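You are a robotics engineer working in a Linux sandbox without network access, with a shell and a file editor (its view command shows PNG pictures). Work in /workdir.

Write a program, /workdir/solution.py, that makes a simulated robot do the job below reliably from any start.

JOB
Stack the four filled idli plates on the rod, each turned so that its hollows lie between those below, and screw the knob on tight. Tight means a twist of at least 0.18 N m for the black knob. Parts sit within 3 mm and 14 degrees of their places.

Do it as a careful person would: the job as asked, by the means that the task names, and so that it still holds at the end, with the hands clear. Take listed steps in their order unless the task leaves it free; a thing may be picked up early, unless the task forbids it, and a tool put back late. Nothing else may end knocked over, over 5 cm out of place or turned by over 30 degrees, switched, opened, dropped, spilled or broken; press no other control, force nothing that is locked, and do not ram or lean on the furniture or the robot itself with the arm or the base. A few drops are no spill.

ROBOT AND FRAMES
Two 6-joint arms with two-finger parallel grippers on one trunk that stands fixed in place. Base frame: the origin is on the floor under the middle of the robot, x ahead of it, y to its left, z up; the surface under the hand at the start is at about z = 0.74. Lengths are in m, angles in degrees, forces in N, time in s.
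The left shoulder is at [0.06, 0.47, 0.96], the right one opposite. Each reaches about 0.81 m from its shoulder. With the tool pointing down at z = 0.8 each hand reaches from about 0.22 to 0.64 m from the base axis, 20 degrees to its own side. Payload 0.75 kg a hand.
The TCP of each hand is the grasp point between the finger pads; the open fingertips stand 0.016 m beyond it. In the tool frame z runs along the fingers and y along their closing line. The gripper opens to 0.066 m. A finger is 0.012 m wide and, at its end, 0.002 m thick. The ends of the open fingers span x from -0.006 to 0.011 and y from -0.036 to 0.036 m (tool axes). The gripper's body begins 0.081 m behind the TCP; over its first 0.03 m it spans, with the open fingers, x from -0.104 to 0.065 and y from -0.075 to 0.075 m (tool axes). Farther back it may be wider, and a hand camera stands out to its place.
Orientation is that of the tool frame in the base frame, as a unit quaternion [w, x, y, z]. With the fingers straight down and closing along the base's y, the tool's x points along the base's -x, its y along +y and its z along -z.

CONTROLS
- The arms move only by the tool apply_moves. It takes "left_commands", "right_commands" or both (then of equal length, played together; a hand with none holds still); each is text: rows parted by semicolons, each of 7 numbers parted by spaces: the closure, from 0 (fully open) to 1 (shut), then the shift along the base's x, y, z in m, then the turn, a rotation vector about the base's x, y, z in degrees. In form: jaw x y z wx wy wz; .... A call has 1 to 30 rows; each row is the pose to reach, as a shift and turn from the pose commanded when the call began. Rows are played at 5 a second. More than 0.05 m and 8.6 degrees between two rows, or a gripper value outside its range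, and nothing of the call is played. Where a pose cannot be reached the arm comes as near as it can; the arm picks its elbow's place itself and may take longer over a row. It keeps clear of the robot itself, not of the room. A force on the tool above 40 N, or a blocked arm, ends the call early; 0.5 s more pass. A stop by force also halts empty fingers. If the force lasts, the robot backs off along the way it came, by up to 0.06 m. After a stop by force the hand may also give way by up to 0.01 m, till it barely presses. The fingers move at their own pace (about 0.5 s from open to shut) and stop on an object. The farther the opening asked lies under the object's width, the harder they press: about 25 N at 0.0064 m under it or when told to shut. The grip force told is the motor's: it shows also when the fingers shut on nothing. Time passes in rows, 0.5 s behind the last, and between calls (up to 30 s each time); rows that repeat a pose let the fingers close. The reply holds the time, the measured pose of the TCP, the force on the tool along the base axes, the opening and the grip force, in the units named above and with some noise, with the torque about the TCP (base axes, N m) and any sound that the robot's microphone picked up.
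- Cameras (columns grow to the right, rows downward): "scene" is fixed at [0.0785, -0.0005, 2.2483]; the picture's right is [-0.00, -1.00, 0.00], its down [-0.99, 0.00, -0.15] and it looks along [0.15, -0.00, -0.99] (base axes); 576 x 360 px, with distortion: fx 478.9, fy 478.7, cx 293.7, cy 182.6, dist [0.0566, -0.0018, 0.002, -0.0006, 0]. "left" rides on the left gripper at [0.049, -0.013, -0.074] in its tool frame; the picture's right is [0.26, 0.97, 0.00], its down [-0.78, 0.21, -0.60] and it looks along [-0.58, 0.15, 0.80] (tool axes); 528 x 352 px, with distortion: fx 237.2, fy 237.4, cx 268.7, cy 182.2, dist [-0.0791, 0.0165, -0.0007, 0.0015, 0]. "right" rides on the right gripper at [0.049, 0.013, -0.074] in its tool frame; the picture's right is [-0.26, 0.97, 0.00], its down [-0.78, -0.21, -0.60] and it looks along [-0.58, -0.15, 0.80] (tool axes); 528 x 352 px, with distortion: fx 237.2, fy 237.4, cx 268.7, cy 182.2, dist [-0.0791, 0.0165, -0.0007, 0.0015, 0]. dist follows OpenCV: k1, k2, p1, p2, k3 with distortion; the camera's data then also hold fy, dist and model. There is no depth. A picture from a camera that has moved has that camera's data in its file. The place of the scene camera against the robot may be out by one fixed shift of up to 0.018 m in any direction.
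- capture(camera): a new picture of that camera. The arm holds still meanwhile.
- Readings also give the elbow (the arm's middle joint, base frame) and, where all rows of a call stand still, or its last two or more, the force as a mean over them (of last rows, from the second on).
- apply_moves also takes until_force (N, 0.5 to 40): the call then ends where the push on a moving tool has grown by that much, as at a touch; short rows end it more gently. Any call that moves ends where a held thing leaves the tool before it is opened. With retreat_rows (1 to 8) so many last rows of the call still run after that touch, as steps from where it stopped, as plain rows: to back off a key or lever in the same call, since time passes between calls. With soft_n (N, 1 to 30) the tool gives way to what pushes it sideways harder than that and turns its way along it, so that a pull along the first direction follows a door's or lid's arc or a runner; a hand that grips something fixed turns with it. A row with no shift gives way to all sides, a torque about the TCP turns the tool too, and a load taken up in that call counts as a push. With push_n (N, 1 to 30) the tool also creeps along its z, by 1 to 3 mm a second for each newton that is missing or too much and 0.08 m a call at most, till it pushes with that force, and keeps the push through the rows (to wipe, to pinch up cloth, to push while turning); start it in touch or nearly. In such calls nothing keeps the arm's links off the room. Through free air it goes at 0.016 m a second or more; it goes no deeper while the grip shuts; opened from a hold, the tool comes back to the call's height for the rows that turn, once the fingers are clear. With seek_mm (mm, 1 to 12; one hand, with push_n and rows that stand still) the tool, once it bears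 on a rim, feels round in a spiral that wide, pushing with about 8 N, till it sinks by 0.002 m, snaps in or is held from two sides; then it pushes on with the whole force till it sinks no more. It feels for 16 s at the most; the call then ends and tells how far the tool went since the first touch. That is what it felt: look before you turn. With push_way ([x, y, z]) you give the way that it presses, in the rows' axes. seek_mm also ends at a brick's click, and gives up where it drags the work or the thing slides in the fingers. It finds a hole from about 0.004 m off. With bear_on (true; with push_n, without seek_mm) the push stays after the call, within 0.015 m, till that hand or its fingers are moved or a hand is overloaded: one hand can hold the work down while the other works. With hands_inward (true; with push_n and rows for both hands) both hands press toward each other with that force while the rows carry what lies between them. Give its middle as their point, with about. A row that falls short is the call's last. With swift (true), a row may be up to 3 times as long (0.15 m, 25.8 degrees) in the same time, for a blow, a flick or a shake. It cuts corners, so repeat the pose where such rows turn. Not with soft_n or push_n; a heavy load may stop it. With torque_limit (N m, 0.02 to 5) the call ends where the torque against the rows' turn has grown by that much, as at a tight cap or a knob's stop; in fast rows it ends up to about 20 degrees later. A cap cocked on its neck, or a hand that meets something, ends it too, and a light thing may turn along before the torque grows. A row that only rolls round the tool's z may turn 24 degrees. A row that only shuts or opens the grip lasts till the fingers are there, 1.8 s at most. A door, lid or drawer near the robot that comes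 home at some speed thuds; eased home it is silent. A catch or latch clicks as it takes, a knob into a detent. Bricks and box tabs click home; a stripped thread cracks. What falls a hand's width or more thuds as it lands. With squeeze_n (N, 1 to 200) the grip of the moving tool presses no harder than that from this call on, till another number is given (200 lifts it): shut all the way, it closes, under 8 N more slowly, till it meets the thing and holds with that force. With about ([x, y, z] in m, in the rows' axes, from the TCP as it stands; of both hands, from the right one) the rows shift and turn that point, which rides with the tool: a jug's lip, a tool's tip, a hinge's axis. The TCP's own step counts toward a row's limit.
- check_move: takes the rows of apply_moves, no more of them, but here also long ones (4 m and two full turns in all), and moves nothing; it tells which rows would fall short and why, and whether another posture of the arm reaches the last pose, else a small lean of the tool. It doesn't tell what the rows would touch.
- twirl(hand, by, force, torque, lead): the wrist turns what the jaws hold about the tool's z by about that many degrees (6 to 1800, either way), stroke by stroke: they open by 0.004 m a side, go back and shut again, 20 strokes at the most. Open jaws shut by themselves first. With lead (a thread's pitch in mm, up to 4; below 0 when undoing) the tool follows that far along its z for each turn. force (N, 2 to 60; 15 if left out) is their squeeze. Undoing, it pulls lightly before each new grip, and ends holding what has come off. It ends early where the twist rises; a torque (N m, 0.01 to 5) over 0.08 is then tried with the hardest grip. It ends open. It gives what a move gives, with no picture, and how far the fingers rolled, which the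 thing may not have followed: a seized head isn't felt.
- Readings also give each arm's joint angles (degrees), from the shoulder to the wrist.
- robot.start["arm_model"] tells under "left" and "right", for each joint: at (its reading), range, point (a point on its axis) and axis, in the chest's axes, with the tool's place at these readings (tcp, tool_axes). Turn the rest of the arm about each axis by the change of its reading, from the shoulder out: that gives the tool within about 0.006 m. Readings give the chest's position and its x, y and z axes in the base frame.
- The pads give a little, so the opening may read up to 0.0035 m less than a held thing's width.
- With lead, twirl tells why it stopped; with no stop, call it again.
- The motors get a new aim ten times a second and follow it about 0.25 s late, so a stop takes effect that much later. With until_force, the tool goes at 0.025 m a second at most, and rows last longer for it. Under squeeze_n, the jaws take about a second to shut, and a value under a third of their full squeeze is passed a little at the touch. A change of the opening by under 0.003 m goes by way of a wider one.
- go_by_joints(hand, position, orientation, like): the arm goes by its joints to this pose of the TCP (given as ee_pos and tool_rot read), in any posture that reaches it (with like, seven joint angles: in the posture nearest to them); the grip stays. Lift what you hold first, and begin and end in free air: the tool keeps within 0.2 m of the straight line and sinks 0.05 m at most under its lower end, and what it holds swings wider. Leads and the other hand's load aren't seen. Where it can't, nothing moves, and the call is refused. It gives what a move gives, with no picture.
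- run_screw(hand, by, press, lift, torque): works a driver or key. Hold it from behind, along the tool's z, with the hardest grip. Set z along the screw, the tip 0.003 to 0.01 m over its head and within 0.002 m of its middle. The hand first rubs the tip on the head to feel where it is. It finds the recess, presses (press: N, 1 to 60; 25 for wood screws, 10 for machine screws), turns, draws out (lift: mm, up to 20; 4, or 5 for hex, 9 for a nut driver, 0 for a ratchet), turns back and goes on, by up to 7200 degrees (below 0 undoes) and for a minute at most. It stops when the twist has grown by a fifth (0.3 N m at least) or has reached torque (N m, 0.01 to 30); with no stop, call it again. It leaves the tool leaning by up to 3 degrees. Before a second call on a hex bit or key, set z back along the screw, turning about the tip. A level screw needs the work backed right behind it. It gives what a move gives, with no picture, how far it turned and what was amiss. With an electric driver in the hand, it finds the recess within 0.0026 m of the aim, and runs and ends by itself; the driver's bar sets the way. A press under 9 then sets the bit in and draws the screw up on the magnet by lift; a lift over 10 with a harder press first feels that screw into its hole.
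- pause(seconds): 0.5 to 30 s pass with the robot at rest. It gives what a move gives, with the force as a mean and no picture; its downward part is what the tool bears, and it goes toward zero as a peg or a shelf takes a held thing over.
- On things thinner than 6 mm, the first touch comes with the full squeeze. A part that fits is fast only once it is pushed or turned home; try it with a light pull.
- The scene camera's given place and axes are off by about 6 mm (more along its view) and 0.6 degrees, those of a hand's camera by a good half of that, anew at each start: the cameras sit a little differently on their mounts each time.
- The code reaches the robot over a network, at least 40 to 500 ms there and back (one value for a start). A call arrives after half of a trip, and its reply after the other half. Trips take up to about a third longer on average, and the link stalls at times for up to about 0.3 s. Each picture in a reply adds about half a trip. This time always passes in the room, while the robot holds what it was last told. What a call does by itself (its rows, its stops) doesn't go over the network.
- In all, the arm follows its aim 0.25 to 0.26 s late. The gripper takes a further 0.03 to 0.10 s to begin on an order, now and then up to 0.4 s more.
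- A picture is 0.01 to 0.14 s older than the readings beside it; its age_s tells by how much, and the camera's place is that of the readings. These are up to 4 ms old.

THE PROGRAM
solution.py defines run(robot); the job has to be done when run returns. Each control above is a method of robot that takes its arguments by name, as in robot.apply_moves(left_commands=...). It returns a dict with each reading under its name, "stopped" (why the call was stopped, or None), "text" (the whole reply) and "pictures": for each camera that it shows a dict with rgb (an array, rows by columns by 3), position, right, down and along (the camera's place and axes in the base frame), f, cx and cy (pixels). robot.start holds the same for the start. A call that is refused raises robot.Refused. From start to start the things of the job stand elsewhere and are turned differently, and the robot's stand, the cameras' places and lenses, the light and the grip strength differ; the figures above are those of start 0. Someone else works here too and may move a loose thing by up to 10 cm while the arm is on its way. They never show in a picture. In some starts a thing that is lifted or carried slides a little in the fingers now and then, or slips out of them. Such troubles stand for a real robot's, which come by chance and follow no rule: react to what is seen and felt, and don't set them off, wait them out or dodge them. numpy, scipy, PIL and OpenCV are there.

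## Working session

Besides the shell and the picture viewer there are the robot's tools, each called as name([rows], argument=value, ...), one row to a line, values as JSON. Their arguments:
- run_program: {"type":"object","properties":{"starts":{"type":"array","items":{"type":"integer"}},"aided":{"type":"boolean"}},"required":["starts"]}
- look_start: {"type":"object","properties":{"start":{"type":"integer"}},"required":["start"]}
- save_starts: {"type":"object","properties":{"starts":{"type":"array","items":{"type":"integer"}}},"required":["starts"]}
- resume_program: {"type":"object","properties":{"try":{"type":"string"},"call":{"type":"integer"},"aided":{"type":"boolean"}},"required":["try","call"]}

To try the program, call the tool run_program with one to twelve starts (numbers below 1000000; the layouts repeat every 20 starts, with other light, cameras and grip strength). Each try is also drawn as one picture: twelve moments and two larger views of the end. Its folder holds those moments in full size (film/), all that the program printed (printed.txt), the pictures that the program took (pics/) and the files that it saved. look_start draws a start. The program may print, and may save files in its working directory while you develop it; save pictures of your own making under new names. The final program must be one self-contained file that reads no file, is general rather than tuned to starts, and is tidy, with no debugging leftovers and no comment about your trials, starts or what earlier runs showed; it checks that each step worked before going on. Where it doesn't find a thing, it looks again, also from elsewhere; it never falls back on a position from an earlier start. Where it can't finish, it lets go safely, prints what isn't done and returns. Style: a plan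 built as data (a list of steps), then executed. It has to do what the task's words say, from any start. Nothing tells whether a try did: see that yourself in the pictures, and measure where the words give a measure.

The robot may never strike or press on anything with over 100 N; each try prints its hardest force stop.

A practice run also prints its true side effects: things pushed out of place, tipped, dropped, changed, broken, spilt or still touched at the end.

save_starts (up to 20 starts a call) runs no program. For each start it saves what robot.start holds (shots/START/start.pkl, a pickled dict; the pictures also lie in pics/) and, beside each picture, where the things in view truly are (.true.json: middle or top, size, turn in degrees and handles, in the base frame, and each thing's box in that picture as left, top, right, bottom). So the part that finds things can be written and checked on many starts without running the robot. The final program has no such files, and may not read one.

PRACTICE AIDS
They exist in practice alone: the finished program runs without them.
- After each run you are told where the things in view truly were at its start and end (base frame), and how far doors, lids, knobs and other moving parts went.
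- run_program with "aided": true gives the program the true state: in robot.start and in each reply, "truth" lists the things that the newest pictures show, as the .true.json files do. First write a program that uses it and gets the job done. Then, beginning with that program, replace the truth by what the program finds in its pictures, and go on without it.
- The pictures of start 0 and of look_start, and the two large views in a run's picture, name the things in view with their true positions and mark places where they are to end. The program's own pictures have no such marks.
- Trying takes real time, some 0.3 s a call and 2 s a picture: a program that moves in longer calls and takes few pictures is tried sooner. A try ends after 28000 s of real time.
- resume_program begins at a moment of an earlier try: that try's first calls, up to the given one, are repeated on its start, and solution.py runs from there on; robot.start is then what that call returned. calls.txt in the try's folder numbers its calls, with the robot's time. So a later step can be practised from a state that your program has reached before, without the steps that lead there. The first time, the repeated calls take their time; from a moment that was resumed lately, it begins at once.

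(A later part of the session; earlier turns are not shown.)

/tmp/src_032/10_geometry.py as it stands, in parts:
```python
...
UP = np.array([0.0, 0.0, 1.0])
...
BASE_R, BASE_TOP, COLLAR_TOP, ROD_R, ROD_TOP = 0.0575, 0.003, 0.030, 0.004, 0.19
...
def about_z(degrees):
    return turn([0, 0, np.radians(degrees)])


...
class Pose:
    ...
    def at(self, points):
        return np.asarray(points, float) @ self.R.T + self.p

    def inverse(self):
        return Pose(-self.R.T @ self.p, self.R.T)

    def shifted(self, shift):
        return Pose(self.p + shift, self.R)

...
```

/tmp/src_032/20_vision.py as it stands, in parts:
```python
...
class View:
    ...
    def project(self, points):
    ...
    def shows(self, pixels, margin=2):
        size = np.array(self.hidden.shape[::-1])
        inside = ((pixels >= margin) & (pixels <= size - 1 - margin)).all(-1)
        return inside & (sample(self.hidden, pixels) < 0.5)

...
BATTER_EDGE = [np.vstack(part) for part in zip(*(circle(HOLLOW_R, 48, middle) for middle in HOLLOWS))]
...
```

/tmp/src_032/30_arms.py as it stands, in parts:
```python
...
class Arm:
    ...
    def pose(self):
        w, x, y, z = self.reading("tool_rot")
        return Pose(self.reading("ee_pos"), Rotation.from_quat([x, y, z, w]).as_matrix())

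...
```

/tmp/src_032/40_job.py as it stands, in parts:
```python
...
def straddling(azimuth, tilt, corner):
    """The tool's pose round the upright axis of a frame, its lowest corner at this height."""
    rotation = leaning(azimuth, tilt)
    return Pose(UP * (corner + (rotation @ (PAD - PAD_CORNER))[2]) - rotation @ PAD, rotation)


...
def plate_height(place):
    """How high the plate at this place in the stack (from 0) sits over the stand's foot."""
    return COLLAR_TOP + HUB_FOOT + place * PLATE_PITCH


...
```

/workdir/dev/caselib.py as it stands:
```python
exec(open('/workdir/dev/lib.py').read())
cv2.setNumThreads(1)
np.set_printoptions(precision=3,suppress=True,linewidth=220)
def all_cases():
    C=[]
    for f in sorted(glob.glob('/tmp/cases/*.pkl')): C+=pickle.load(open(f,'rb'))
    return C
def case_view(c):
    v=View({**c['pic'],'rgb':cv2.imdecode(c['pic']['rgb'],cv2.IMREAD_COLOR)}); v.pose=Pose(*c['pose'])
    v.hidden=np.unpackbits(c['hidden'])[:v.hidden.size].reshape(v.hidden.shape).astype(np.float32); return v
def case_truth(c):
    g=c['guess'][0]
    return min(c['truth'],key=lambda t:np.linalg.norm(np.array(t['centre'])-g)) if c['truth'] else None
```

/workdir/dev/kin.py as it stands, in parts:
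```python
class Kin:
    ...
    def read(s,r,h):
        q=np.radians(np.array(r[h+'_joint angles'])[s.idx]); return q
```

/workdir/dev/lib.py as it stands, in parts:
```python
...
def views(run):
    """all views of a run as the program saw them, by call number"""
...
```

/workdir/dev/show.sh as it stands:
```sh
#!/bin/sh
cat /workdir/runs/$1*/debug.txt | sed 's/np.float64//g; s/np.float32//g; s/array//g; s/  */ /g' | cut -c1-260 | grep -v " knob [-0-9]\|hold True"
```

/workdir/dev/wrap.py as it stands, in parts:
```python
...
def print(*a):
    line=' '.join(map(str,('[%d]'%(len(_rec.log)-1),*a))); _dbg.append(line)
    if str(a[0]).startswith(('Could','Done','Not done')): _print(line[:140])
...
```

```bash
cd /workdir; cat > /tmp/a.py <<'E'
exec(open('/workdir/dev/caselib.py').read())
L,V,job=views('031_start30'); v=V[26]; arm=job.arms[0]
for tilt in (9,17,25,33,41):
    row=[]
    for up in (0.03,0.02,0.012,0):
        tool=straddling(0,tilt,0.014).shifted((ROD_TOP+up)*UP); v.pose=tool@arm.mount; v.hidden[:]=0
        row.append([v.shows(v.project(Pose(UP*plate_height(3),about_z(y)).at(BATTER_EDGE[0]))).mean() for y in (0,45)])
    print(tilt,np.array(row).ravel())
seen=set()
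for c in all_cases():
    if c['by'][0]=='<listcomp>' or c['by'][0]=='measure':
        if c['cam']==c['holder'] and (c['run'] not in seen or c['result'] is None):
            if c['result'] is not None: seen.add(c['run'])
            v=case_view(c); g=Pose(*(c['result'] or c['guess']))
            tool=v.pose@job.arms[c['cam']=='right'].mount.inverse()
            print(c['run'],c['i'],'tilt',round(180-tool.tilt),'height',round(tool.p[2]-g.p[2],3),'in view',v.shows(v.project(g.at(BATTER_EDGE[0]))).mean().round(2),c['result'] is not None)
E
python3 /tmp/a.py; dev/show.sh 032_start47 | grep -B6 -A3 Could
```

```text
9 [0.859 0.818 0.87  0.823 0.87  0.828 0.87  0.844]
17 [0.76  0.734 0.781 0.755 0.797 0.771 0.833 0.797]
25 [0.641 0.656 0.703 0.688 0.729 0.714 0.76  0.745]
33 [0.568 0.583 0.62  0.604 0.641 0.641 0.714 0.703]
41 [0.469 0.458 0.526 0.536 0.589 0.589 0.635 0.641]
030_start28 430 tilt 24 height 0.094 in view 0.62 True
031_start34 335 tilt 8 height 0.095 in view 0.72 True
031_start37 356 tilt 25 height 0.098 in view 0.67 True
031_start39 319 tilt 25 height 0.103 in view 0.68 True
031_start42 397 tilt 32 height 0.107 in view 0.58 True
031_start50 370 tilt 25 height 0.104 in view 0.67 True
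032_start40 333 tilt 22 height 0.097 in view 0.6 True
032_start41 486 tilt 34 height 0.103 in view 0.45 True
032_start43 407 tilt 40 height 0.097 in view 0.42 False
032_start43 455 tilt 33 height 0.102 in view 0.44 True
032_start44 415 tilt 34 height 0.106 in view 0.4 True
032_start47 373 tilt 32 height 0.089 in view 0.59 True
032_start48 339 tilt 24 height 0.099 in view 0.65 True
032_start49 427 tilt 24 height 0.099 in view 0.53 True
032_start51 339 tilt 24 height 0.097 in view 0.7 True
032_start52 319 tilt 32 height 0.098 in view 0.54 True
032_start53 349 tilt 33 height 0.101 in view 0.56 True
032_start54 581 tilt 8 height 0.101 in view 0.73 True
032_start55 319 tilt 24 height 0.087 in view 0.7 True
[231] steer 4.0 [1.3 2.2 0.4] [-0.8 0.5 -0.3] [0.6, -0.9, 3.3]
[235] SEAT [0.3571 0.0814 0.8409] 0.0 [([0.368, 0.066, 0.824], 35.0), ([0.368, 0.066, 0.788], -100.0), ([0.367, 0.067, 0.86], -101.0), ([0.443, -0.334, 0.762], 120.0)]
[235] == stack plate 4 331.0
[265] ROD [-0. 0.3] 0.4
[265] local [ -4.7 -7.8 -49. ] [ 0.5 -5.4] 47.3
[267] ROD [0.4 1. ] 0.16
[267] Could not stack plate 4: the rod does not show under the plate.
[275] set down [ 0.4455 -0.3458 0.7809] [-9.8, -1.6, 10.0]
[281] == stack plate 4 415.9
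[306] ROD [-0.2 0.1] 0.47
```

```bash
cd /workdir; wc -l src/*.py; cat build.sh; cat src/10_geometry.py src/20_vision.py
```

```text
  132 src/10_geometry.py
  332 src/20_vision.py
  227 src/30_arms.py
  907 src/40_job.py
   39 src/50_plan.py
 1637 total
#!/bin/sh
# with arguments: a development build; without: the final program, stripped of the development prints
cd /workdir
if [ $# -gt 0 ]; then cat src/*.py "$@" > solution.py
else { cat src/[1-4]*.py | grep -v '^ *print('; cat src/5*.py; } > solution.py; fi
python3 -c "import ast;ast.parse(open('solution.py').read())"
"""Stack four filled idli plates on their rod, staggered, and screw the knob on tight.

The arms are soft and read their pose some millimetres off, so every fine move is
steered by what the hand cameras see of one thing relative to another.
Lengths are in metres; angles are in degrees, except in twists (shift, rotation vector).
"""
import itertools

import cv2
import numpy as np
from scipy import ndimage
from scipy.spatial.transform import Rotation

UP = np.array([0.0, 0.0, 1.0])
TABLE_Z, TRAY_Z = 0.74, 0.744

# A plate's origin is the middle of its batter's surface.
PLATE_R, HOLLOW_R, HOLLOW_AT = 0.082, 0.0271, 0.0491
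HUB_R, HUB_TOP, HUB_FOOT = 0.0105, 0.022, 0.014
PLATE_PITCH = HUB_TOP + HUB_FOOT
PLATES, STAGGER = 4, 45.0
# The stand's origin and the knob's are the middle of their undersides.
BASE_R, BASE_TOP, COLLAR_TOP, ROD_R, ROD_TOP = 0.0575, 0.003, 0.030, 0.004, 0.19
STACK_TOP = COLLAR_TOP + PLATES * PLATE_PITCH
STEM_R, STEM_TOP, HEAD_R, HEAD_TOP, KNOB_TOP, KNOB_SIDES = 0.011, 0.018, 0.016, 0.030, 0.033, 10


class Trouble(Exception):
    """A step did not come out as it should."""


# ---------------------------------------------------------------- geometry

def unit(vector):
    return np.asarray(vector, float) / max(np.linalg.norm(vector), 1e-12)


def turn(vector):
    return cv2.Rodrigues(np.asarray(vector, float))[0]


def about_y(degrees):
    return turn([0, np.radians(degrees), 0])


def about_z(degrees):
    return turn([0, 0, np.radians(degrees)])


def heading(degrees):
    return about_z(degrees)[:, 0]


def bearing(vector):
    return np.degrees(np.arctan2(vector[1], vector[0]))


def wrap(angle, period=360.0):
    return (angle + period / 2) % period - period / 2


def apart(a, b):
    """The level distance between points."""
    return np.linalg.norm((np.asarray(a) - b)[..., :2], axis=-1)


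def at_height(point, z):
    return np.array([point[0], point[1], z])


def tipping(a, b):
    """The rotation vector that takes direction a to direction b."""
    normal = np.cross(a, b)
    return unit(normal) * np.arctan2(np.linalg.norm(normal), np.dot(a, b))


def leaning(azimuth, tilt):
    """A tool that points down and leans by tilt toward the azimuth, its camera underneath."""
    return about_z(azimuth) @ about_y(180 - tilt)


def circle(radius, count, centre=(0, 0, 0)):
    """Points on a level circle, and its direction there."""
    angles = np.arange(count) * 2 * np.pi / count
    out = np.stack([np.cos(angles), np.sin(angles), 0 * angles], 1)
    return out * radius + centre, np.cross(UP, out)


def grid(centre, half, step):
    xs, ys = (np.arange(-round(h / step), round(h / step) + 1) * step for h in np.broadcast_to(half, 2))
    x, y = np.meshgrid(xs, ys, indexing="ij")
    return np.stack([x, y, 0 * x], -1) + centre


class Pose:
    def __init__(self, p, R=np.eye(3)):
        self.p, self.R = np.array(p, float), np.array(R, float)

    def __matmul__(self, other):
        return Pose(self.at(other.p), self.R @ other.R)

    def at(self, points):
        return np.asarray(points, float) @ self.R.T + self.p

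    def inverse(self):
        return Pose(-self.R.T @ self.p, self.R.T)

    def shifted(self, shift):
        return Pose(self.p + shift, self.R)

    def moved(self, twist):
        return Pose(self.p + twist[:3], turn(twist[3:6]) @ self.R)

    def twist_to(self, other):
        return np.r_[other.p - self.p, Rotation.from_matrix(other.R @ self.R.T).as_rotvec()]

    def unturned(self):
        """The same place and axis, without any turn about the axis."""
        return Pose(self.p, turn(tipping(UP, self.axis)))

    @property
    def axis(self):
        return self.R[:, 2]

    @property
    def yaw(self):
        return bearing((self.unturned().R.T @ self.R)[:, 0])

    @property
    def tilt(self):
        return np.degrees(np.arccos(np.clip(self.axis[2], -1, 1)))


# ---------------------------------------------------------------- cameras

class View:
    """One picture with its camera's lens and pose."""

    def __init__(self, picture):
        self.rgb = np.asarray(picture["rgb"], np.float32)
        self.tone = 100 * np.log(self.rgb + 25)
        # Mostly colour and little brightness: it tells steel from the table in spite of glare.
        self.tint = 2 * self.tone - 1.85 * self.tone.mean(2, keepdims=True)
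        u, _, vt = np.linalg.svd(np.array([picture[k] for k in ("right", "down", "along")], float).T)
        self.pose = Pose(picture["position"], u @ vt)
        self.focal = np.array([picture["f"], picture.get("fy", picture["f"])])
        self.centre = np.array([picture["cx"], picture["cy"]])
        self.dist = np.array(picture.get("dist", np.zeros(5)), float)
        self.hidden = np.zeros(self.rgb.shape[:2], np.float32)

    def project(self, points):
        local = (np.asarray(points, float) - self.pose.p) @ self.pose.R
        x, y = (local[..., i] / np.maximum(local[..., 2], 1e-3) for i in (0, 1))
        k1, k2, p1, p2, k3 = self.dist
        r2 = np.minimum(x * x + y * y, 3.0)
        gain = 1 + r2 * (k1 + r2 * (k2 + r2 * k3))
        bent = [x * gain + 2 * p1 * x * y + p2 * (r2 + 2 * x * x),
                y * gain + p1 * (r2 + 2 * y * y) + 2 * p2 * x * y]
        return np.stack(bent, -1) * self.focal + self.centre

    def shows(self, pixels, margin=2):
        size = np.array(self.hidden.shape[::-1])
        inside = ((pixels >= margin) & (pixels <= size - 1 - margin)).all(-1)
        return inside & (sample(self.hidden, pixels) < 0.5)

    def hide(self, corners):
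        """Marks what lies behind a convex body as not seen."""
        hull = cv2.convexHull(np.round(self.project(corners)).astype(np.int32))
        cv2.fillConvexPoly(self.hidden, hull, 1.0)

    def pixel_size(self, point):
        return np.linalg.norm(point - self.pose.p, axis=-1) / self.focal[0]

    def edge_pixels(self, points, tangents):
        """Where an outline lies in the picture, and its outward normal there."""
        pixels = self.project(points)
        along = self.project(points + 1e-4 * tangents) - pixels
        normals = np.stack([-along[:, 1], along[:, 0]], 1)
        return pixels, normals / (np.linalg.norm(normals, axis=1, keepdims=True) + 1e-12)


def sample(image, pixels):
    table = np.asarray(pixels, np.float32).reshape(-1, pixels.shape[-2], 2)
    values = cv2.remap(image, table, None, cv2.INTER_LINEAR, borderMode=cv2.BORDER_REPLICATE)
    return values.reshape(pixels.shape[:-1] + image.shape[2:])


def correlate(image, kernel):
    return cv2.filter2D(image.astype(np.float32), -1, kernel.astype(np.float32),
                        borderType=cv2.BORDER_REPLICATE)


def peaks(score, spacing, least):
    tops = np.argwhere((score == ndimage.maximum_filter(score, spacing)) & (score > least))
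    return sorted(map(tuple, tops), key=lambda top: -score[top])


def find_edges(view, pixels, normals, reach, inside):
    """The sharpest step along each normal: its offset in pixels and its strength."""
    steps = np.arange(-reach - 1.5, reach + 1.51, 0.5)
    image = {"bright": view.rgb, "dark": view.tone, "steel": view.tint}[inside]
    line = sample(image, pixels[:, None] + steps[:, None] * normals[:, None])
    fall = ndimage.gaussian_filter1d(line[:, :-2] - line[:, 2:], 1.0, axis=1)
    size = np.sqrt((fall ** 2).mean(2))
    fall = {"bright": fall.mean(2), "dark": size * np.sign(-fall[..., 0]), "steel": size}[inside]
    top = fall[:, 1:-1].argmax(1) + 1
    a, b, c = (fall[np.arange(len(top)), top + k] for k in (-1, 0, 1))
    offset = steps[1:-1][top] + 0.25 * np.clip((a - c) / np.minimum(a - 2 * b + c, -1e-6), -2, 2)
    return offset, b * (b >= np.maximum(a, c)) * view.shows(pixels)


def fit(views, outline, pose, inside, reaches, freedom):
    """Moves a pose till its outline lies on the edges in the views.

    freedom tells how far each part of the twist may plausibly go and, last, by how many
    pixels glare may swell the outline. Returns the pose and the share of the outline in
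    sight that was found.
    """
    guess, swell, stiffness = pose, 0.0, 1 / np.asarray(freedom, float)
    for reach in reaches:
        marks = []
        for view in views:
            points, tangents = outline(view, pose)
            pixels, normals = view.edge_pixels(pose.at(points), tangents @ pose.R.T)
            offset, strength = find_edges(view, pixels, normals, reach, inside)
            least = max(12.0, 0.4 * np.percentile(strength, 85)) if inside == "bright" else 4.0
            marks.append((view, points, pixels + offset[:, None] * normals, normals,
                          strength > least, view.shows(pixels)))
        found, in_sight = (np.concatenate([mark[k] for mark in marks]) for k in (4, 5))

        def misses(trial):
            return np.concatenate([((view.project(trial.at(points)) - edges) * normals).sum(1)
                                   for view, points, edges, normals, _, _ in marks]) + swell

        for _ in range(4):
            miss = misses(pose)
            slopes = np.stack([(misses(pose.moved(d)) - miss) / 1e-5 for d in np.eye(6) * 1e-5]
                              + [np.ones(len(miss))], 1)
            weight = found / (1 + (miss / max(0.3, reach / 5)) ** 2) / max(1, reach / 2) ** 2
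            normal = slopes.T @ (slopes * weight[:, None]) + np.diag(stiffness ** 2)
            pull = slopes.T @ (weight * miss) + stiffness ** 2 * np.r_[guess.twist_to(pose), swell]
            step = -np.linalg.solve(normal, pull)
            pose, swell = pose.moved(step), swell + step[6]
    near = np.concatenate([np.maximum(0.8, 0.0004 / view.pixel_size(pose.at(points))) for view, points, *_ in marks])
    return pose, (found & (np.abs(miss) < near)).sum() / max(in_sight.sum(), 0.6 * len(miss))


def narrowing(view, pose, slack):
    """Search reaches in pixels that close in on a thing which may be off by slack."""
    widest = np.clip(slack / view.pixel_size(pose.p), 2, 16)
    return np.r_[np.round(np.geomspace(widest, 2, 6)), 2]


def ring_score(view, image, centre, half, radius, step):
    """For each place on a level patch, how much of a ring about it shows as an edge."""
    ground = grid(centre, np.add(half, radius), step)
    pixels = view.project(ground)
    flat = cv2.GaussianBlur(sample(image, pixels), (0, 0), 1.0)
    dx, dy = np.gradient(flat, axis=(0, 1))
    seen, score, spokes = view.shows(pixels), 0.0, circle(1.0, 36)[0]
    for x, y, _ in spokes:
        across, along = (np.sqrt((d ** 2).mean(2)) for d in (dx * x + dy * y, dy * x - dx * y))
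        edge = np.clip((across - 1.5 * along) / 8, 0, 1) * seen
        score = score + ndimage.shift(edge, -np.array([x, y]) * radius / step, order=1)
    return ground, score / len(spokes)


# ---------------------------------------------------------------- plates

HOLLOWS = circle(HOLLOW_AT, 4)[0]
BATTER_EDGE = [np.vstack(part) for part in zip(*(circle(HOLLOW_R, 48, middle) for middle in HOLLOWS))]
PLATE_HULL = np.vstack([circle(PLATE_R + 0.003, 24)[0], circle(0.07, 24, -0.016 * UP)[0]])


def fit_plate(view, pose, slack=0.008):
    return fit([view], lambda *_: BATTER_EDGE, pose, "bright", narrowing(view, pose, slack),
               [0.03, 0.03, 0.03, 0.15, 0.15, 1.0, 0.5])


def find_plates(view, centre, half, most=3):
    """Plates about a level patch as (pose, support), the best first."""
    step = 0.003
    ground = grid(centre, np.add(half, PLATE_R), step)
    pixels = view.project(ground)
    seen = view.shows(pixels)
    if not seen.any():
        return []
    pale = sample(view.rgb.min(2), pixels)
    pale = np.where(seen, pale, np.percentile(pale[seen], 25))
    patch = grid(np.zeros(3), PLATE_R, step)
    body = (apart(patch, 0) < PLATE_R - 0.002) & (apart(patch, 0) > HUB_R + 0.004)
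    mean = body / body.sum()
    spread = np.sqrt(np.maximum(correlate(pale ** 2, mean) - correlate(pale, mean) ** 2, 25.0 ** 2))
    yaws, scores = np.arange(0, 90, 7.5), []
    for yaw in yaws:
        batter = sum(apart(patch, about_z(yaw) @ middle) < HOLLOW_R for middle in HOLLOWS)
        scores.append(correlate(pale, (batter - batter[body].mean()) / batter[body].std() * mean) / spread)
    which = np.argmax(scores, 0)
    tops = peaks(np.max(scores, 0), 15, 0.3)[:most]
    fits = [fit_plate(view, Pose(ground[top], about_z(yaws[which[top]])), 0.012) for top in tops]
    return sorted(fits, key=lambda found: -found[1])


def stagger_error(view, top):
    """By how much a stacked plate is turned past its place, from what shows of the one below."""
    view.hide(top.at(PLATE_HULL))
    errors, scores = np.arange(-45, 45, 1.5), []
    for error in errors:
        below = top @ Pose(-PLATE_PITCH * UP, about_z(-STAGGER - error))
        pixels, normals = view.edge_pixels(below.at(BATTER_EDGE[0]), BATTER_EDGE[1] @ below.R.T)
        fall = (sample(view.tone, pixels - 1.5 * normals) - sample(view.tone, pixels + 1.5 * normals)).mean(1)
        scores.append(np.clip(fall, -20, 20) @ view.shows(pixels))
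    if max(scores) < 100:
        raise Trouble("the plate under the top one does not show")
    return errors[np.argmax(ndimage.gaussian_filter1d(scores, 1.5, mode="wrap"))]


# ---------------------------------------------------------------- the stand

BASE_EDGE = circle(BASE_R, 96, UP * BASE_TOP)


def fit_base(view, pose, slack=0.008, sway=0.02):
    return fit([view], lambda *_: BASE_EDGE, pose, "steel", narrowing(view, pose, slack),
               [0.03, 0.03, 0.01, sway, sway, 1e-3, 0.1])


def find_stands(view, centre, half, most=3):
    """Stands about a level patch as (pose, support), the best first; one may lean on a tray's rim."""
    ground, score = ring_score(view, view.tint, centre, half, BASE_R, 0.003)
    fits = [fit_base(view, Pose(ground[top])) for top in peaks(score, 9, 0.15)[:most]]
    askew = [fit_base(view, pose, 0.012, 0.15) for pose, support in fits if 0.35 < support < 0.75]
    fits += [(pose, support - 0.15) for pose, support in askew if pose.tilt < 15]
    return sorted(fits, key=lambda found: -found[1])


def sight_rod(view, stand, low, high, slack, lean):
    """Finds the rod's two sides between two heights, up to slack and lean off the given pose.

    Returns the direction across the line of sight, the rod's offset along it at both
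    heights, and how plainly it shows.
    """
    across = unit(np.cross(stand.axis, stand.p - view.pose.p))
    pixel = view.pixel_size(stand.at(UP * high))
    step, heights = pixel / 4, np.linspace(low, high, 48)
    leans = np.linspace(-1, 1, 2 * int(np.radians(lean) * (high - low) / step) + 3) * np.radians(lean)
    offsets = np.arange(-slack, slack + step, step)
    wide = slack + 2 * ROD_R + np.radians(lean) * (high - low)
    columns = np.arange(-wide, wide + step, step)
    pixels = view.project(stand.at(heights[:, None] * UP)[:, None] + columns[:, None] * across)
    strip = ndimage.gaussian_filter(sample(view.tone, pixels), (1.0, 2.0, 0))
    edge = np.sqrt((np.gradient(strip, axis=1) ** 2).mean(2)) * view.shows(pixels)
    edge = edge / (edge + 3.0)
    middles = offsets[None, :, None] + leans[:, None, None] * (heights - heights.mean())
    rows = np.broadcast_to(np.arange(len(heights)), middles.shape)
    left, right = (ndimage.map_coordinates(edge, [rows, (middles + side + wide) / step], order=1).mean(2)
                   for side in (-ROD_R, ROD_R))
    score = np.sqrt(left * right)
    best = np.unravel_index(score.argmax(), score.shape)
    return across, middles[best][[0, -1]], score[best]


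# ---------------------------------------------------------------- the knob

KNOB_STEM = np.vstack([circle(STEM_R, 24, UP * z)[0] for z in (0, STEM_TOP)])
KNOB_HEAD = np.vstack([circle(radius, KNOB_SIDES, UP * z)[0] for radius, z in
                       ((HEAD_R, STEM_TOP), (HEAD_R, HEAD_TOP), (0.6 * HEAD_R, 0.032), (0.0, KNOB_TOP))])
HEAD_MIDDLE = UP * (STEM_TOP + HEAD_TOP) / 2
# How the knob may come to rest: upright, on its side or on its head.
UPRIGHT = [about_z(yaw) for yaw in (0, 12, 24)]
FALLEN = [about_z(yaw) @ about_y(80) for yaw in range(0, 360, 30)] + [about_y(180), about_z(18) @ about_y(180)]


def knob_outline(view, pose):
    """The outline of head and stem together as the view sees it, in the knob's frame."""
    solids = (KNOB_STEM, KNOB_HEAD)
    flats = [view.project(pose.at(solid)).astype(np.float32) for solid in solids]
    spacing = 2.0 * view.pixel_size(pose.p)
    points, tangents = [], []
    for solid, flat, other in zip(solids, flats, flats[::-1]):
        corners = solid[cv2.convexHull(flat, clockwise=True, returnPoints=False)[:, 0]]
        cover = cv2.convexHull(other)
        for a, b in zip(corners, np.roll(corners, -1, 0)):
            count = max(1, round(np.linalg.norm(b - a) / spacing))
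            along = a + np.outer((np.arange(count) + 0.5) / count, b - a)
            for point, pixel in zip(along, view.project(pose.at(along))):
                if cv2.pointPolygonTest(cover, tuple(map(float, pixel)), True) < -1:
                    points.append(point)
                    tangents.append(unit(b - a))
    return np.reshape(points or [UP], (-1, 3)), np.reshape(tangents or [UP], (-1, 3))


def fit_knob(views, pose, slack=0.004, sway=0.01, aside=0.01, swell=0.02):
    return fit(views, knob_outline, pose, "dark", narrowing(views[0], pose, slack),
               [aside, aside, 0.01, sway, sway, 0.5, swell])


def footing(knob):
    """The point of the ground under the middle of the knob's head, however the knob lies."""
    return at_height(knob.at(HEAD_MIDDLE), knob.at(np.vstack([KNOB_STEM, KNOB_HEAD]))[:, 2].min())


def resting(ground, rotation):
    """The knob's pose, turned so, with this footing."""
    return Pose(ground - footing(Pose(np.zeros(3), rotation)), rotation)


def dark_spots(view, centre, half):
    """Places on a level patch where a dark round thing of the knob's size lies, best first."""
    step = 0.002
    ground, ring = ring_score(view, view.tone, centre + HEAD_MIDDLE, half, HEAD_R, step)
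    pixels = view.project(ground)
    tone = sample(view.tone.max(2), pixels)
    patch = apart(grid(np.zeros(3), 0.026, step), 0)
    disc, round_it = patch < HEAD_R - 0.002, (patch > HEAD_R + 0.005) & (patch < 0.026)
    darker = correlate(tone, round_it / round_it.sum() - disc / disc.sum())
    score = np.sqrt(np.tanh(np.maximum(darker, 0) / 40) * ndimage.gaussian_filter(ring, 1)) * view.shows(pixels)
    return [ground[top] - HEAD_MIDDLE for top in peaks(score, 11, 0.25)]


def find_knobs(view, centre, half, postures, most=3):
    """Knobs in any of these postures about a level patch as (pose, support), the best first."""
    fits = [fit_knob([view], resting(spot, posture), 0.008, 0.01 if posture[2, 2] > 0.9 else 0.06)
            for spot in dark_spots(view, centre, half)[:most] for posture in postures]
    return sorted(fits, key=lambda found: -found[1])


# ---------------------------------------------------------------- the fingers

# Corners of a finger's outline in the tool frame, y counted from its inner face.
FINGER_NEAR = np.array([[18.8, 5.5, -15], [9.75, 0, 16.1], [-0.65, 0, 16.15], [-7.25, 0, -15]]) / 1000
FINGER_FAR = np.array([[17.4, 7.5, -15], *FINGER_NEAR[1:] * 1000]) / 1000
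FINGER_HULL = np.array([[x, y, z] for xs, ys, z in (((-2, 11), (-1, 3), 17), ((-8, 19), (-1, 9), -15),
                                                    ((-17, 28), (-1, 38), -52))
                        for x in xs for y in ys]) / 1000
PAD_GIVE = 0.0006


def on_finger(points, side, opening):
    return (points + [0, opening / 2 + PAD_GIVE, 0]) * [1, side, 1]


def fit_fingers(views, opening):
    """How far the open fingers show off their place, in views posed in the tool frame."""
    near = np.sign(views[0].pose.p[1])
    points, tangents = [], []
    for corners, side in ((FINGER_NEAR, near), (FINGER_FAR, -near)):
        corners = on_finger(corners, side, opening)
        for a, b, count, end in zip(corners, corners[1:], (14, 8, 14), (0.08, 0.2, 0.08)):
            points += [a + (b - a) * share for share in np.linspace(end, 1 - end, count)]
            tangents += [unit(b - a) * side] * count
    points, tangents = np.array(points), np.array(tangents)
    shifts = np.array(list(itertools.product(np.arange(-12, 13) / 1000, repeat=3)))
    score = 0.0
    for view in views:
        tone = cv2.GaussianBlur(view.tone.mean(2), (0, 0), 1.2)
        normals = view.edge_pixels(points, tangents)[1]
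        pixels = view.project(points + shifts[:, None])
        rise = sample(tone, pixels + 2 * normals) - sample(tone, pixels - 2 * normals)
        score = score + np.clip(rise, -30, 30).mean(1)
    pose, support = fit(views, lambda *_: (points, tangents), Pose(shifts[score.argmax()]), "dark",
                        (4, 3, 3, 2, 2), [0.01] * 3 + [1e-5] * 3 + [0.01])
    return pose.p, support
```

```bash
cd /workdir; cat src/30_arms.py; cat /tmp/var.py; cat dev/ed.py dev/wrap.py dev/sum.sh dev/show.sh dev/caselib.py
```

```text
# ---------------------------------------------------------------- arms

ROW_TIME, MOST_ROWS, ROW_TURN = 0.2, 28, 5.5
FAST, STEADY, SLOW = 0.16, 0.08, 0.02
OPEN, AJAR, SHUT = 0.0, 0.3, 1.0
# An upward force that the joints' friction cannot account for.
BEARING_FORCE = 15
# How far each joint surely trails its command before friction lets it follow.
PLAY = np.radians([0.1, 0.95, 0.3, 0.03, 0.08, 0.0])
# The joint angles within which the arm is neither stretched out nor near a stop or a dead point.
LOWEST = np.radians([-170, -95, 36, -168, 12, -168])
HIGHEST = np.radians([170, 66, 172, 168, 121, 168])
STRETCHED = np.radians(15)
# The hand as balls (x, y, z, radius) in the tool frame.
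FINGER_BALLS = np.array([[4, 3, 8, 9], [5, 5, -12, 14], [5, 12, -42, 24]]) / 1000
PALM_BALLS = np.array([[0, -50, -98, 33], [0, 0, -98, 33], [0, 50, -98, 33], [43, -12, -92, 23],
                       [43, 12, -92, 23], [-45, 0, -112, 26], [-84, 0, -120, 33],
                       [0, 0, -148, 40], [0, 0, -200, 45]]) / 1000


class Rig:
    """The robot with its latest readings."""

    def __init__(self, robot):
        self.robot, self.readings = robot, robot.start
        self.arms = [Arm(self, "left"), Arm(self, "right")]

    def other(self, arm):
        return self.arms[arm is self.arms[0]]

    def call(self, control, **arguments):
        try:
            reply = getattr(self.robot, control)(**arguments)
        except self.robot.Refused as refusal:
            raise Trouble(f"{control} was refused: {refusal}")
        if "left_ee_pos" in reply:
            self.readings = reply
        return reply

    def capture(self, camera):
        return View(self.call("capture", camera=camera)["pictures"][camera])


class Arm:
    """One arm: its kinematics, its camera and its moves."""

    def __init__(self, rig, name):
        self.rig, self.name = rig, name
        start = rig.robot.start
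        model = start["arm_model"][name]
        chest = Pose(start["chest position"], np.transpose(start["chest axes"]))
        points = chest.at([model["point"][1], model["point"][3], model["point"][5], model["tcp"]])
        self.shoulder = points[0]
        self.upper, self.fore, self.hand = np.linalg.norm(np.diff(points, axis=0), axis=1)
        upper, level = points[1] - points[0], unit(at_height(points[2] - points[0], 0))
        self.crook = np.arctan2(upper @ level, upper[2]) - np.radians(model["at"][1])
        self.side, self.veer = np.sign(self.shoulder[1]), 0
        self.mount = self.pose.inverse() @ View(start["pictures"][name]).pose
        self.aim, self.slack, self.closure = self.pose, np.zeros(6), OPEN

    def reading(self, key):
        return self.rig.readings[f"{self.name}_{key}"]

    @property
    def pose(self):
        w, x, y, z = self.reading("tool_rot")
        return Pose(self.reading("ee_pos"), Rotation.from_quat([x, y, z, w]).as_matrix())

    @property
    def joints(self):
        return self.inverse(self.pose)

    def outward(self, point):
        """The azimuth from which the arm prefers to come at a point."""
        return bearing(point - self.shoulder) + self.veer

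    def links(self, joints):
        """The elbow, the wrist and the tool's pose."""
        swing, shoulder, elbow, twist, bend, roll = np.degrees(joints)
        fore = about_z(swing) @ about_y(shoulder + elbow)
        tool = fore @ about_z(twist) @ about_y(bend) @ about_z(roll)
        elbow_at = self.shoulder + self.upper * (about_z(swing) @ about_y(shoulder + np.degrees(self.crook)))[:, 2]
        wrist_at = elbow_at + self.fore * fore[:, 2]
        return elbow_at, wrist_at, Pose(wrist_at + self.hand * tool[:, 2], tool)

    def forward(self, joints):
        return self.links(joints)[2]

    def inverse(self, pose):
        """The joint angles for a pose, elbow up; stretched out where it is too far."""
        wrist = pose.p - self.hand * pose.axis - self.shoulder
        span, swing = np.linalg.norm(wrist), np.radians(bearing(wrist))
        slope = np.arccos(wrist[2] / span)
        upper, fore = (slope + sign * np.arccos(np.clip((a * a + span * span - b * b) / (2 * a * span), -1, 1))
                       for sign, a, b in ((-1, self.upper, self.fore), (1, self.fore, self.upper)))
        hand = (turn([0, 0, swing]) @ turn([0, fore, 0])).T @ pose.R
        return np.array([swing, upper - self.crook, fore - upper + self.crook, np.arctan2(hand[1, 2], hand[0, 2]),
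                         np.arccos(np.clip(hand[2, 2], -1, 1)), np.arctan2(hand[2, 1], -hand[2, 0])])

    def room(self, *poses):
        """By how many degrees the joints stay inside their comfortable range at these poses."""
        joints = np.array([self.inverse(pose) for pose in poses])
        return np.degrees(min((joints - LOWEST).min(), (HIGHEST - joints).min()))

    def balls(self, joints):
        """The arm's bulk as rows of x, y, z and radius."""
        elbow, wrist, tool = self.links(joints)
        half = [0, self.reading("opening") / 2, 0, 0]
        hand = np.vstack([FINGER_BALLS + half, (FINGER_BALLS + half) * [1, -1, 1, 1], PALM_BALLS])
        limb = [elbow + (wrist - elbow) * share for share in (0, 0.2, 0.4, 0.6, 0.8)]
        return np.c_[np.vstack([tool.at(hand[:, :3]), limb]), np.r_[hand[:, 3], np.full(len(limb), 0.045)]]

    def aiming(self, eye, azimuth, tilt):
        """The tool pose that puts the camera at eye, facing the azimuth."""
        rotation = leaning(azimuth - bearing(leaning(0, tilt) @ self.mount.axis), tilt)
        return Pose(eye - rotation @ self.mount.p, rotation)

    def look(self):
        view = self.rig.capture(self.name)
        view.pose = self.pose @ self.mount
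        self.hide_fingers(view)
        return view

    def hide_fingers(self, view):
        for side in (-1, 1):
            view.hide(self.pose.at(on_finger(FINGER_HULL, side, self.reading("opening"))))

    def straight(self, start, goal):
        """The joint path that takes the tool along a straight line."""
        twist = start.twist_to(goal)
        count = 2 + int(np.linalg.norm(twist[:3]) / 0.02 + np.degrees(np.linalg.norm(twist[3:])) / 8)
        return np.array([self.inverse(start.moved(twist * share)) for share in np.linspace(0, 1, count)])

    def sweeping(self, a, b):
        """The path between two sets of joint angles on which all joints move evenly."""
        return np.linspace(a, b, 2 + int(np.degrees(np.abs(b - a) * [3, 3, 2, 1, 1, 1]).max() / 6))

    def play(self, twists, **options):
        """Sends rows of twists from the commanded pose; returns the reply."""
        rows = [[self.closure, *twist[:3], *np.degrees(twist[3:])] for twist in twists]
        text = "; ".join(" ".join(f"{number:.5f}" for number in row) for row in rows)
        reply = self.rig.call("apply_moves", **{f"{self.name}_commands": text}, **options)
        self.aim = self.aim.moved(twists[-1])
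        if reply["stopped"]:
            self.aim, self.slack = self.pose, np.zeros(6)
        return reply

    def anchor(self):
        """Makes the commanded pose exactly known, by sending the arm to where it is."""
        self.aim, self.slack = self.pose, np.zeros(6)
        x, y, z, w = Rotation.from_matrix(self.aim.R).as_quat()
        self.rig.call("go_by_joints", hand=self.name, position=self.aim.p.tolist(), orientation=[w, x, y, z],
                      like=self.reading("joint angles"))

    def roll(self, degrees, step, advance=0.0, **options):
        """Turns the tool about its own axis in rows of step degrees; returns why it stopped, or None."""
        count = max(1, int(np.ceil(abs(degrees) / step)))
        twist = np.r_[advance * self.aim.axis, np.radians(degrees) * self.aim.axis]
        return self.play([twist * (row + 1) / count for row in range(count)], **options)["stopped"]

    def follow(self, path, speed):
        """Runs along a joint path, easing in and out and leading each joint by its play."""
        poses = [self.forward(joints) for joints in path]
        steps = np.array([a.twist_to(b) for a, b in zip(poses, poses[1:])])
        effort = np.r_[0, np.cumsum(np.maximum(np.linalg.norm(steps[:, :3], axis=1) / (speed * ROW_TIME),
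                                               np.degrees(np.linalg.norm(steps[:, 3:], axis=1)) / ROW_TURN) + 1e-9)]
        parts = int(np.ceil(1.25 * effort[-1] / MOST_ROWS))
        count = max(2, int(np.ceil(1.25 * effort[-1] / parts)))
        middles = (np.arange(count) + 0.5) / count
        shares = np.cumsum(np.minimum(np.minimum(middles, 1 - middles), 0.2))
        joints, slack = path[0], self.slack
        for part in range(parts):
            origin, twists = self.forward(joints + slack), []
            for share in (part + shares / shares[-1]) / parts:
                ahead = np.array([np.interp(share * effort[-1], effort, column) for column in path.T])
                joints, slack = ahead, np.clip(slack + 4 * (ahead - joints), -PLAY, PLAY)
                twists.append(origin.twist_to(self.forward(joints + slack)))
            stopped = self.play(twists)["stopped"]
            if stopped:
                raise Trouble(f"the {self.name} arm was stopped: {stopped}")
        stuck = np.abs(self.joints - path[0]) < 0.4 * np.abs(path[-1] - path[0]) - np.radians(0.03)
        self.slack = np.clip(joints + slack - self.joints, -PLAY, PLAY) * np.where(stuck, 0.8, 1.0)

    def move(self, goal, speed=STEADY, partly=False):
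        """Goes to a pose in a straight line or, with partly, as far toward it as the arm can."""
        path = self.straight(self.pose, goal)
        blocked = (np.abs(np.diff(path, axis=0)).max(1) > np.radians(60)) | (path[1:, 2] < min(STRETCHED, path[0, 2]))
        if blocked.any():
            if not partly:
                raise Trouble(f"the {self.name} arm cannot get there in a straight line")
            path = path[:blocked.argmax() + 1]
        if len(path) > 1:
            self.follow(path, speed)

    def settle(self, goal, within=0.001, speed=STEADY):
        """Moves to a pose and corrects till the readings agree; returns whether it came to bear on something."""
        distances = [np.inf, np.inf]
        for attempt in range(8):
            error = self.pose.twist_to(goal)
            distance, angle = np.linalg.norm(error[:3]), np.degrees(np.linalg.norm(error[3:]))
            if distance < within and angle < max(0.6, 400 * within):
                break
            if distance > max(0.008, 0.7 * distances[-2]):
                break
            distances.append(distance)
            self.move(goal, SLOW if attempt else speed)
            if self.reading("wrist_force")[2] > BEARING_FORCE:
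                self.move(self.pose.shifted(0.002 * UP), SLOW)
                return True
        return False

    def set_down(self):
        """Lowers the tool the last bit, till what it holds is borne."""
        self.move(self.pose.shifted(-0.003 * UP), SLOW)
        self.wait(14, push_n=2, push_way=[0, 0, -1])
        print("  set down", self.pose.p, self.reading("wrist_force"))

    def wait(self, rows, **options):
        self.play([np.zeros(6)] * rows, **options)

    def grip(self, closure):
        """Opens or shuts the fingers; returns their opening."""
        self.closure = closure
        self.wait(4)
        return self.reading("opening")

exec(open('/workdir/dev/caselib.py').read())
P=dict(pw=2,floor=2.0,share=0.15,gam=3,mask=True)
def find_edges(view, pixels, normals, reach, inside):
    steps = np.arange(-reach - 1.5, reach + 1.51, 0.5)
    image = {"bright": view.rgb, "dark": view.tone, "steel": view.tint}[inside]
    line = sample(image, pixels[:, None] + steps[:, None] * normals[:, None])
    fall = ndimage.gaussian_filter1d(line[:, :-2] - line[:, 2:], 1.0, axis=1)
    size = np.sqrt((fall ** 2).mean(2))
    fall = {"bright": fall.mean(2), "dark": size * np.sign(-fall[..., 0]), "steel": size}[inside]
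    worth = fall[:, 1:-1] * ((fall[:, 1:-1] >= fall[:, :-2]) & (fall[:, 1:-1] >= fall[:, 2:]))
    if inside == "bright":
        worth = worth * (line[:, 2:-2].min(2) / 255) ** P['pw']
    top = worth.argmax(1) + 1
    a, b, c = (fall[np.arange(len(top)), top + k] for k in (-1, 0, 1))
    offset = steps[1:-1][top] + 0.25 * np.clip((a - c) / np.minimum(a - 2 * b + c, -1e-6), -2, 2)
    return offset, worth.max(1) * view.shows(pixels)
import inspect
src=open('/workdir/src/20_vision.py').read()
s=src[src.index('def fit(views'):src.index('def narrowing')].replace('max(12.0, 0.4 * np.percentile(strength, 85))',"max(P['floor'], P['share'] * np.percentile(strength, 85))"); exec(s)
s=src[src.index('def find_plates'):src.index('def stagger_error')].replace('pale = sample(view.rgb.min(2), pixels)',"pale = 255*(sample(view.rgb.min(2), pixels)/255)**P['gam']"); exec(s)
def holder_mask(v,c):
    if c['holder'] and c['holder']!=c['cam'] and c['by'][0] in('find_rod','steer'):
        tool=Pose(*c['other'][:2])
        for side in (-1,1): v.hide(tool.at(on_finger(FINGER_HULL,side,c['other'][2])))
def best(v,g,half):
    r=see_plate(v,g,half)
    return (r,fit([v],lambda *_:BATTER_EDGE,r,'bright',[2],[0.03,0.03,0.03,0.15,0.15,1.0,0.5])[1]) if r else (None,0)
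def sub(f,a,b):
    f={'G':'10_geometry','V':'20_vision','A':'30_arms','J':'40_job','P':'50_plan'}.get(f,f)
    f=f if '/' in f else f'/workdir/src/{f}.py'
    s=open(f).read(); assert s.count(a)==1,(s.count(a),a); open(f,'w').write(s.replace(a,b))

# ---- development wrapper: records every reply for replay, prints the truth
import pickle as _pickle, traceback as _tb, io as _io, base64 as _b64
np.set_printoptions(suppress=True,linewidth=200)
_STATE=None; _FROM=None
class _Rec:
    def __init__(s,robot):
        s._r=robot; s.start=robot.start; s.Refused=robot.Refused; s.log=[]; s.truth=None
        s._keep('start',{},robot.start)
    def _keep(s,name,kw,r):
        r=dict(r)
        if r.get('pictures'):
            r['pictures']={k:{**v,'rgb':cv2.imencode('.png',np.asarray(v['rgb']))[1]} for k,v in r['pictures'].items()}
        if 'truth' in r: s.truth=r['truth']
        s.log.append((name,kw,r))
    def __getattr__(s,name):
        def f(**kw):
            r=getattr(s._r,name)(**kw); s._keep(name,kw,r)
            if r.get('stopped'): print('  stopped:',r['stopped'])
            return r
        return f
def _flat(o):
    if isinstance(o,Pose): return ('Pose',o.p,o.R)
    if isinstance(o,list): return [_flat(x) for x in o]
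    return o
def _unflat(o):
    if isinstance(o,tuple) and len(o)==3 and isinstance(o[0],str) and o[0]=='Pose': return Pose(o[1],o[2])
    if isinstance(o,list): return [_unflat(x) for x in o]
    return o
def _dump(job):
    return dict(job={k:_flat(v) for k,v in vars(job).items() if k not in('rig','arms','load')},
        arms=[{k:_flat(v) for k,v in vars(a).items() if k!='rig'} for a in job.arms],
        readings={k:v for k,v in job.rig.readings.items() if k not in('pictures','arm_model')})
def _restore(job,robot,st):
    rig=Rig.__new__(Rig); rig.robot=robot; rig.readings=st['readings']; rig.arms=[]
    for d in st['arms']:
        a=Arm.__new__(Arm); a.rig=rig; a.veer=0; vars(a).update({k:_unflat(v) for k,v in d.items()}); rig.arms.append(a)
    _init=Rig.__init__; Rig.__init__=lambda s,r: vars(s).update(vars(rig))
    _job_init(job,robot); Rig.__init__=_init
    job.rig=rig
    vars(job).update({k:_unflat(v) for k,v in st['job'].items()})
    if job.berth is None and job.stand: job.berth=job.stand.p
def _true(name):
    return [(t['centre'],t['yaw'],t['tilt']) for t in (_rec.truth or []) if name in t['name']]
_run=run; _print=print; _rec=None; _job_init=Job.__init__; _states={}; _jobs=[]
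_dbg=[]
def print(*a):
    line=' '.join(map(str,('[%d]'%(len(_rec.log)-1),*a))); _dbg.append(line)
    if str(a[0]).startswith(('Could','Done','Not done')): _print(line[:140])
def run(robot):
    global _rec
    _rec=_Rec(robot)
    def init(job,robot):
        _restore(job,robot,_pickle.loads(_b64.b64decode(_STATE))) if _STATE else _job_init(job,robot)
        _jobs.append(job)
    Job.__init__=init
    def hook(name,step):
        def f(job,*a):
            print('==',name,job.rig.readings['t'])
            _states[name+"'"*sum(k.rstrip("'")==name for k in _states)]=(len(_rec.log)-1,_dump(job))
            try: return step(job,*a)
            except Trouble: raise
            except Exception: _print(_tb.format_exc()); raise
        return f
    if _FROM: del PLAN[:[p[0] for p in PLAN].index(_FROM)]
    PLAN[:]=[(n,hook(n,s),*a) for n,s,*a in PLAN]
    try: _run(_rec)
    except Exception: _print(_tb.format_exc())
    if _jobs: _states['end']=(len(_rec.log)-1,_dump(_jobs[0]))
    open('debug.txt','w').write('\n'.join(_dbg)+'\n')
    _pickle.dump(_rec.log,open('log.pkl','wb')); _pickle.dump(_states,open('states.pkl','wb'))
#!/bin/sh
# short account of a batch
for d in /workdir/runs/$1_start*; do echo "#### $d"; grep "Could\|stopped\|Done\|Not done\|Trace\|Error\|FINAL\|stand \[\|set down\|hold False\|KNOB" $d/debug.txt | grep -v "torque grew" | cut -c1-170;  grep SEAT $d/debug.txt | awk -F']' '{printf "%s", $3}' | sed 's/ \[([^ ]*, [^ ]*, [0-9.]*//g'; echo; done
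#!/bin/sh
cat /workdir/runs/$1*/debug.txt | sed 's/np.float64//g; s/np.float32//g; s/array//g; s/  */ /g' | cut -c1-260 | grep -v " knob [-0-9]\|hold True"
exec(open('/workdir/dev/lib.py').read())
cv2.setNumThreads(1)
np.set_printoptions(precision=3,suppress=True,linewidth=220)
def all_cases():
    C=[]
    for f in sorted(glob.glob('/tmp/cases/*.pkl')): C+=pickle.load(open(f,'rb'))
    return C
def case_view(c):
    v=View({**c['pic'],'rgb':cv2.imdecode(c['pic']['rgb'],cv2.IMREAD_COLOR)}); v.pose=Pose(*c['pose'])
    v.hidden=np.unpackbits(c['hidden'])[:v.hidden.size].reshape(v.hidden.shape).astype(np.float32); return v
def case_truth(c):
    g=c['guess'][0]
    return min(c['truth'],key=lambda t:np.linalg.norm(np.array(t['centre'])-g)) if c['truth'] else None
```

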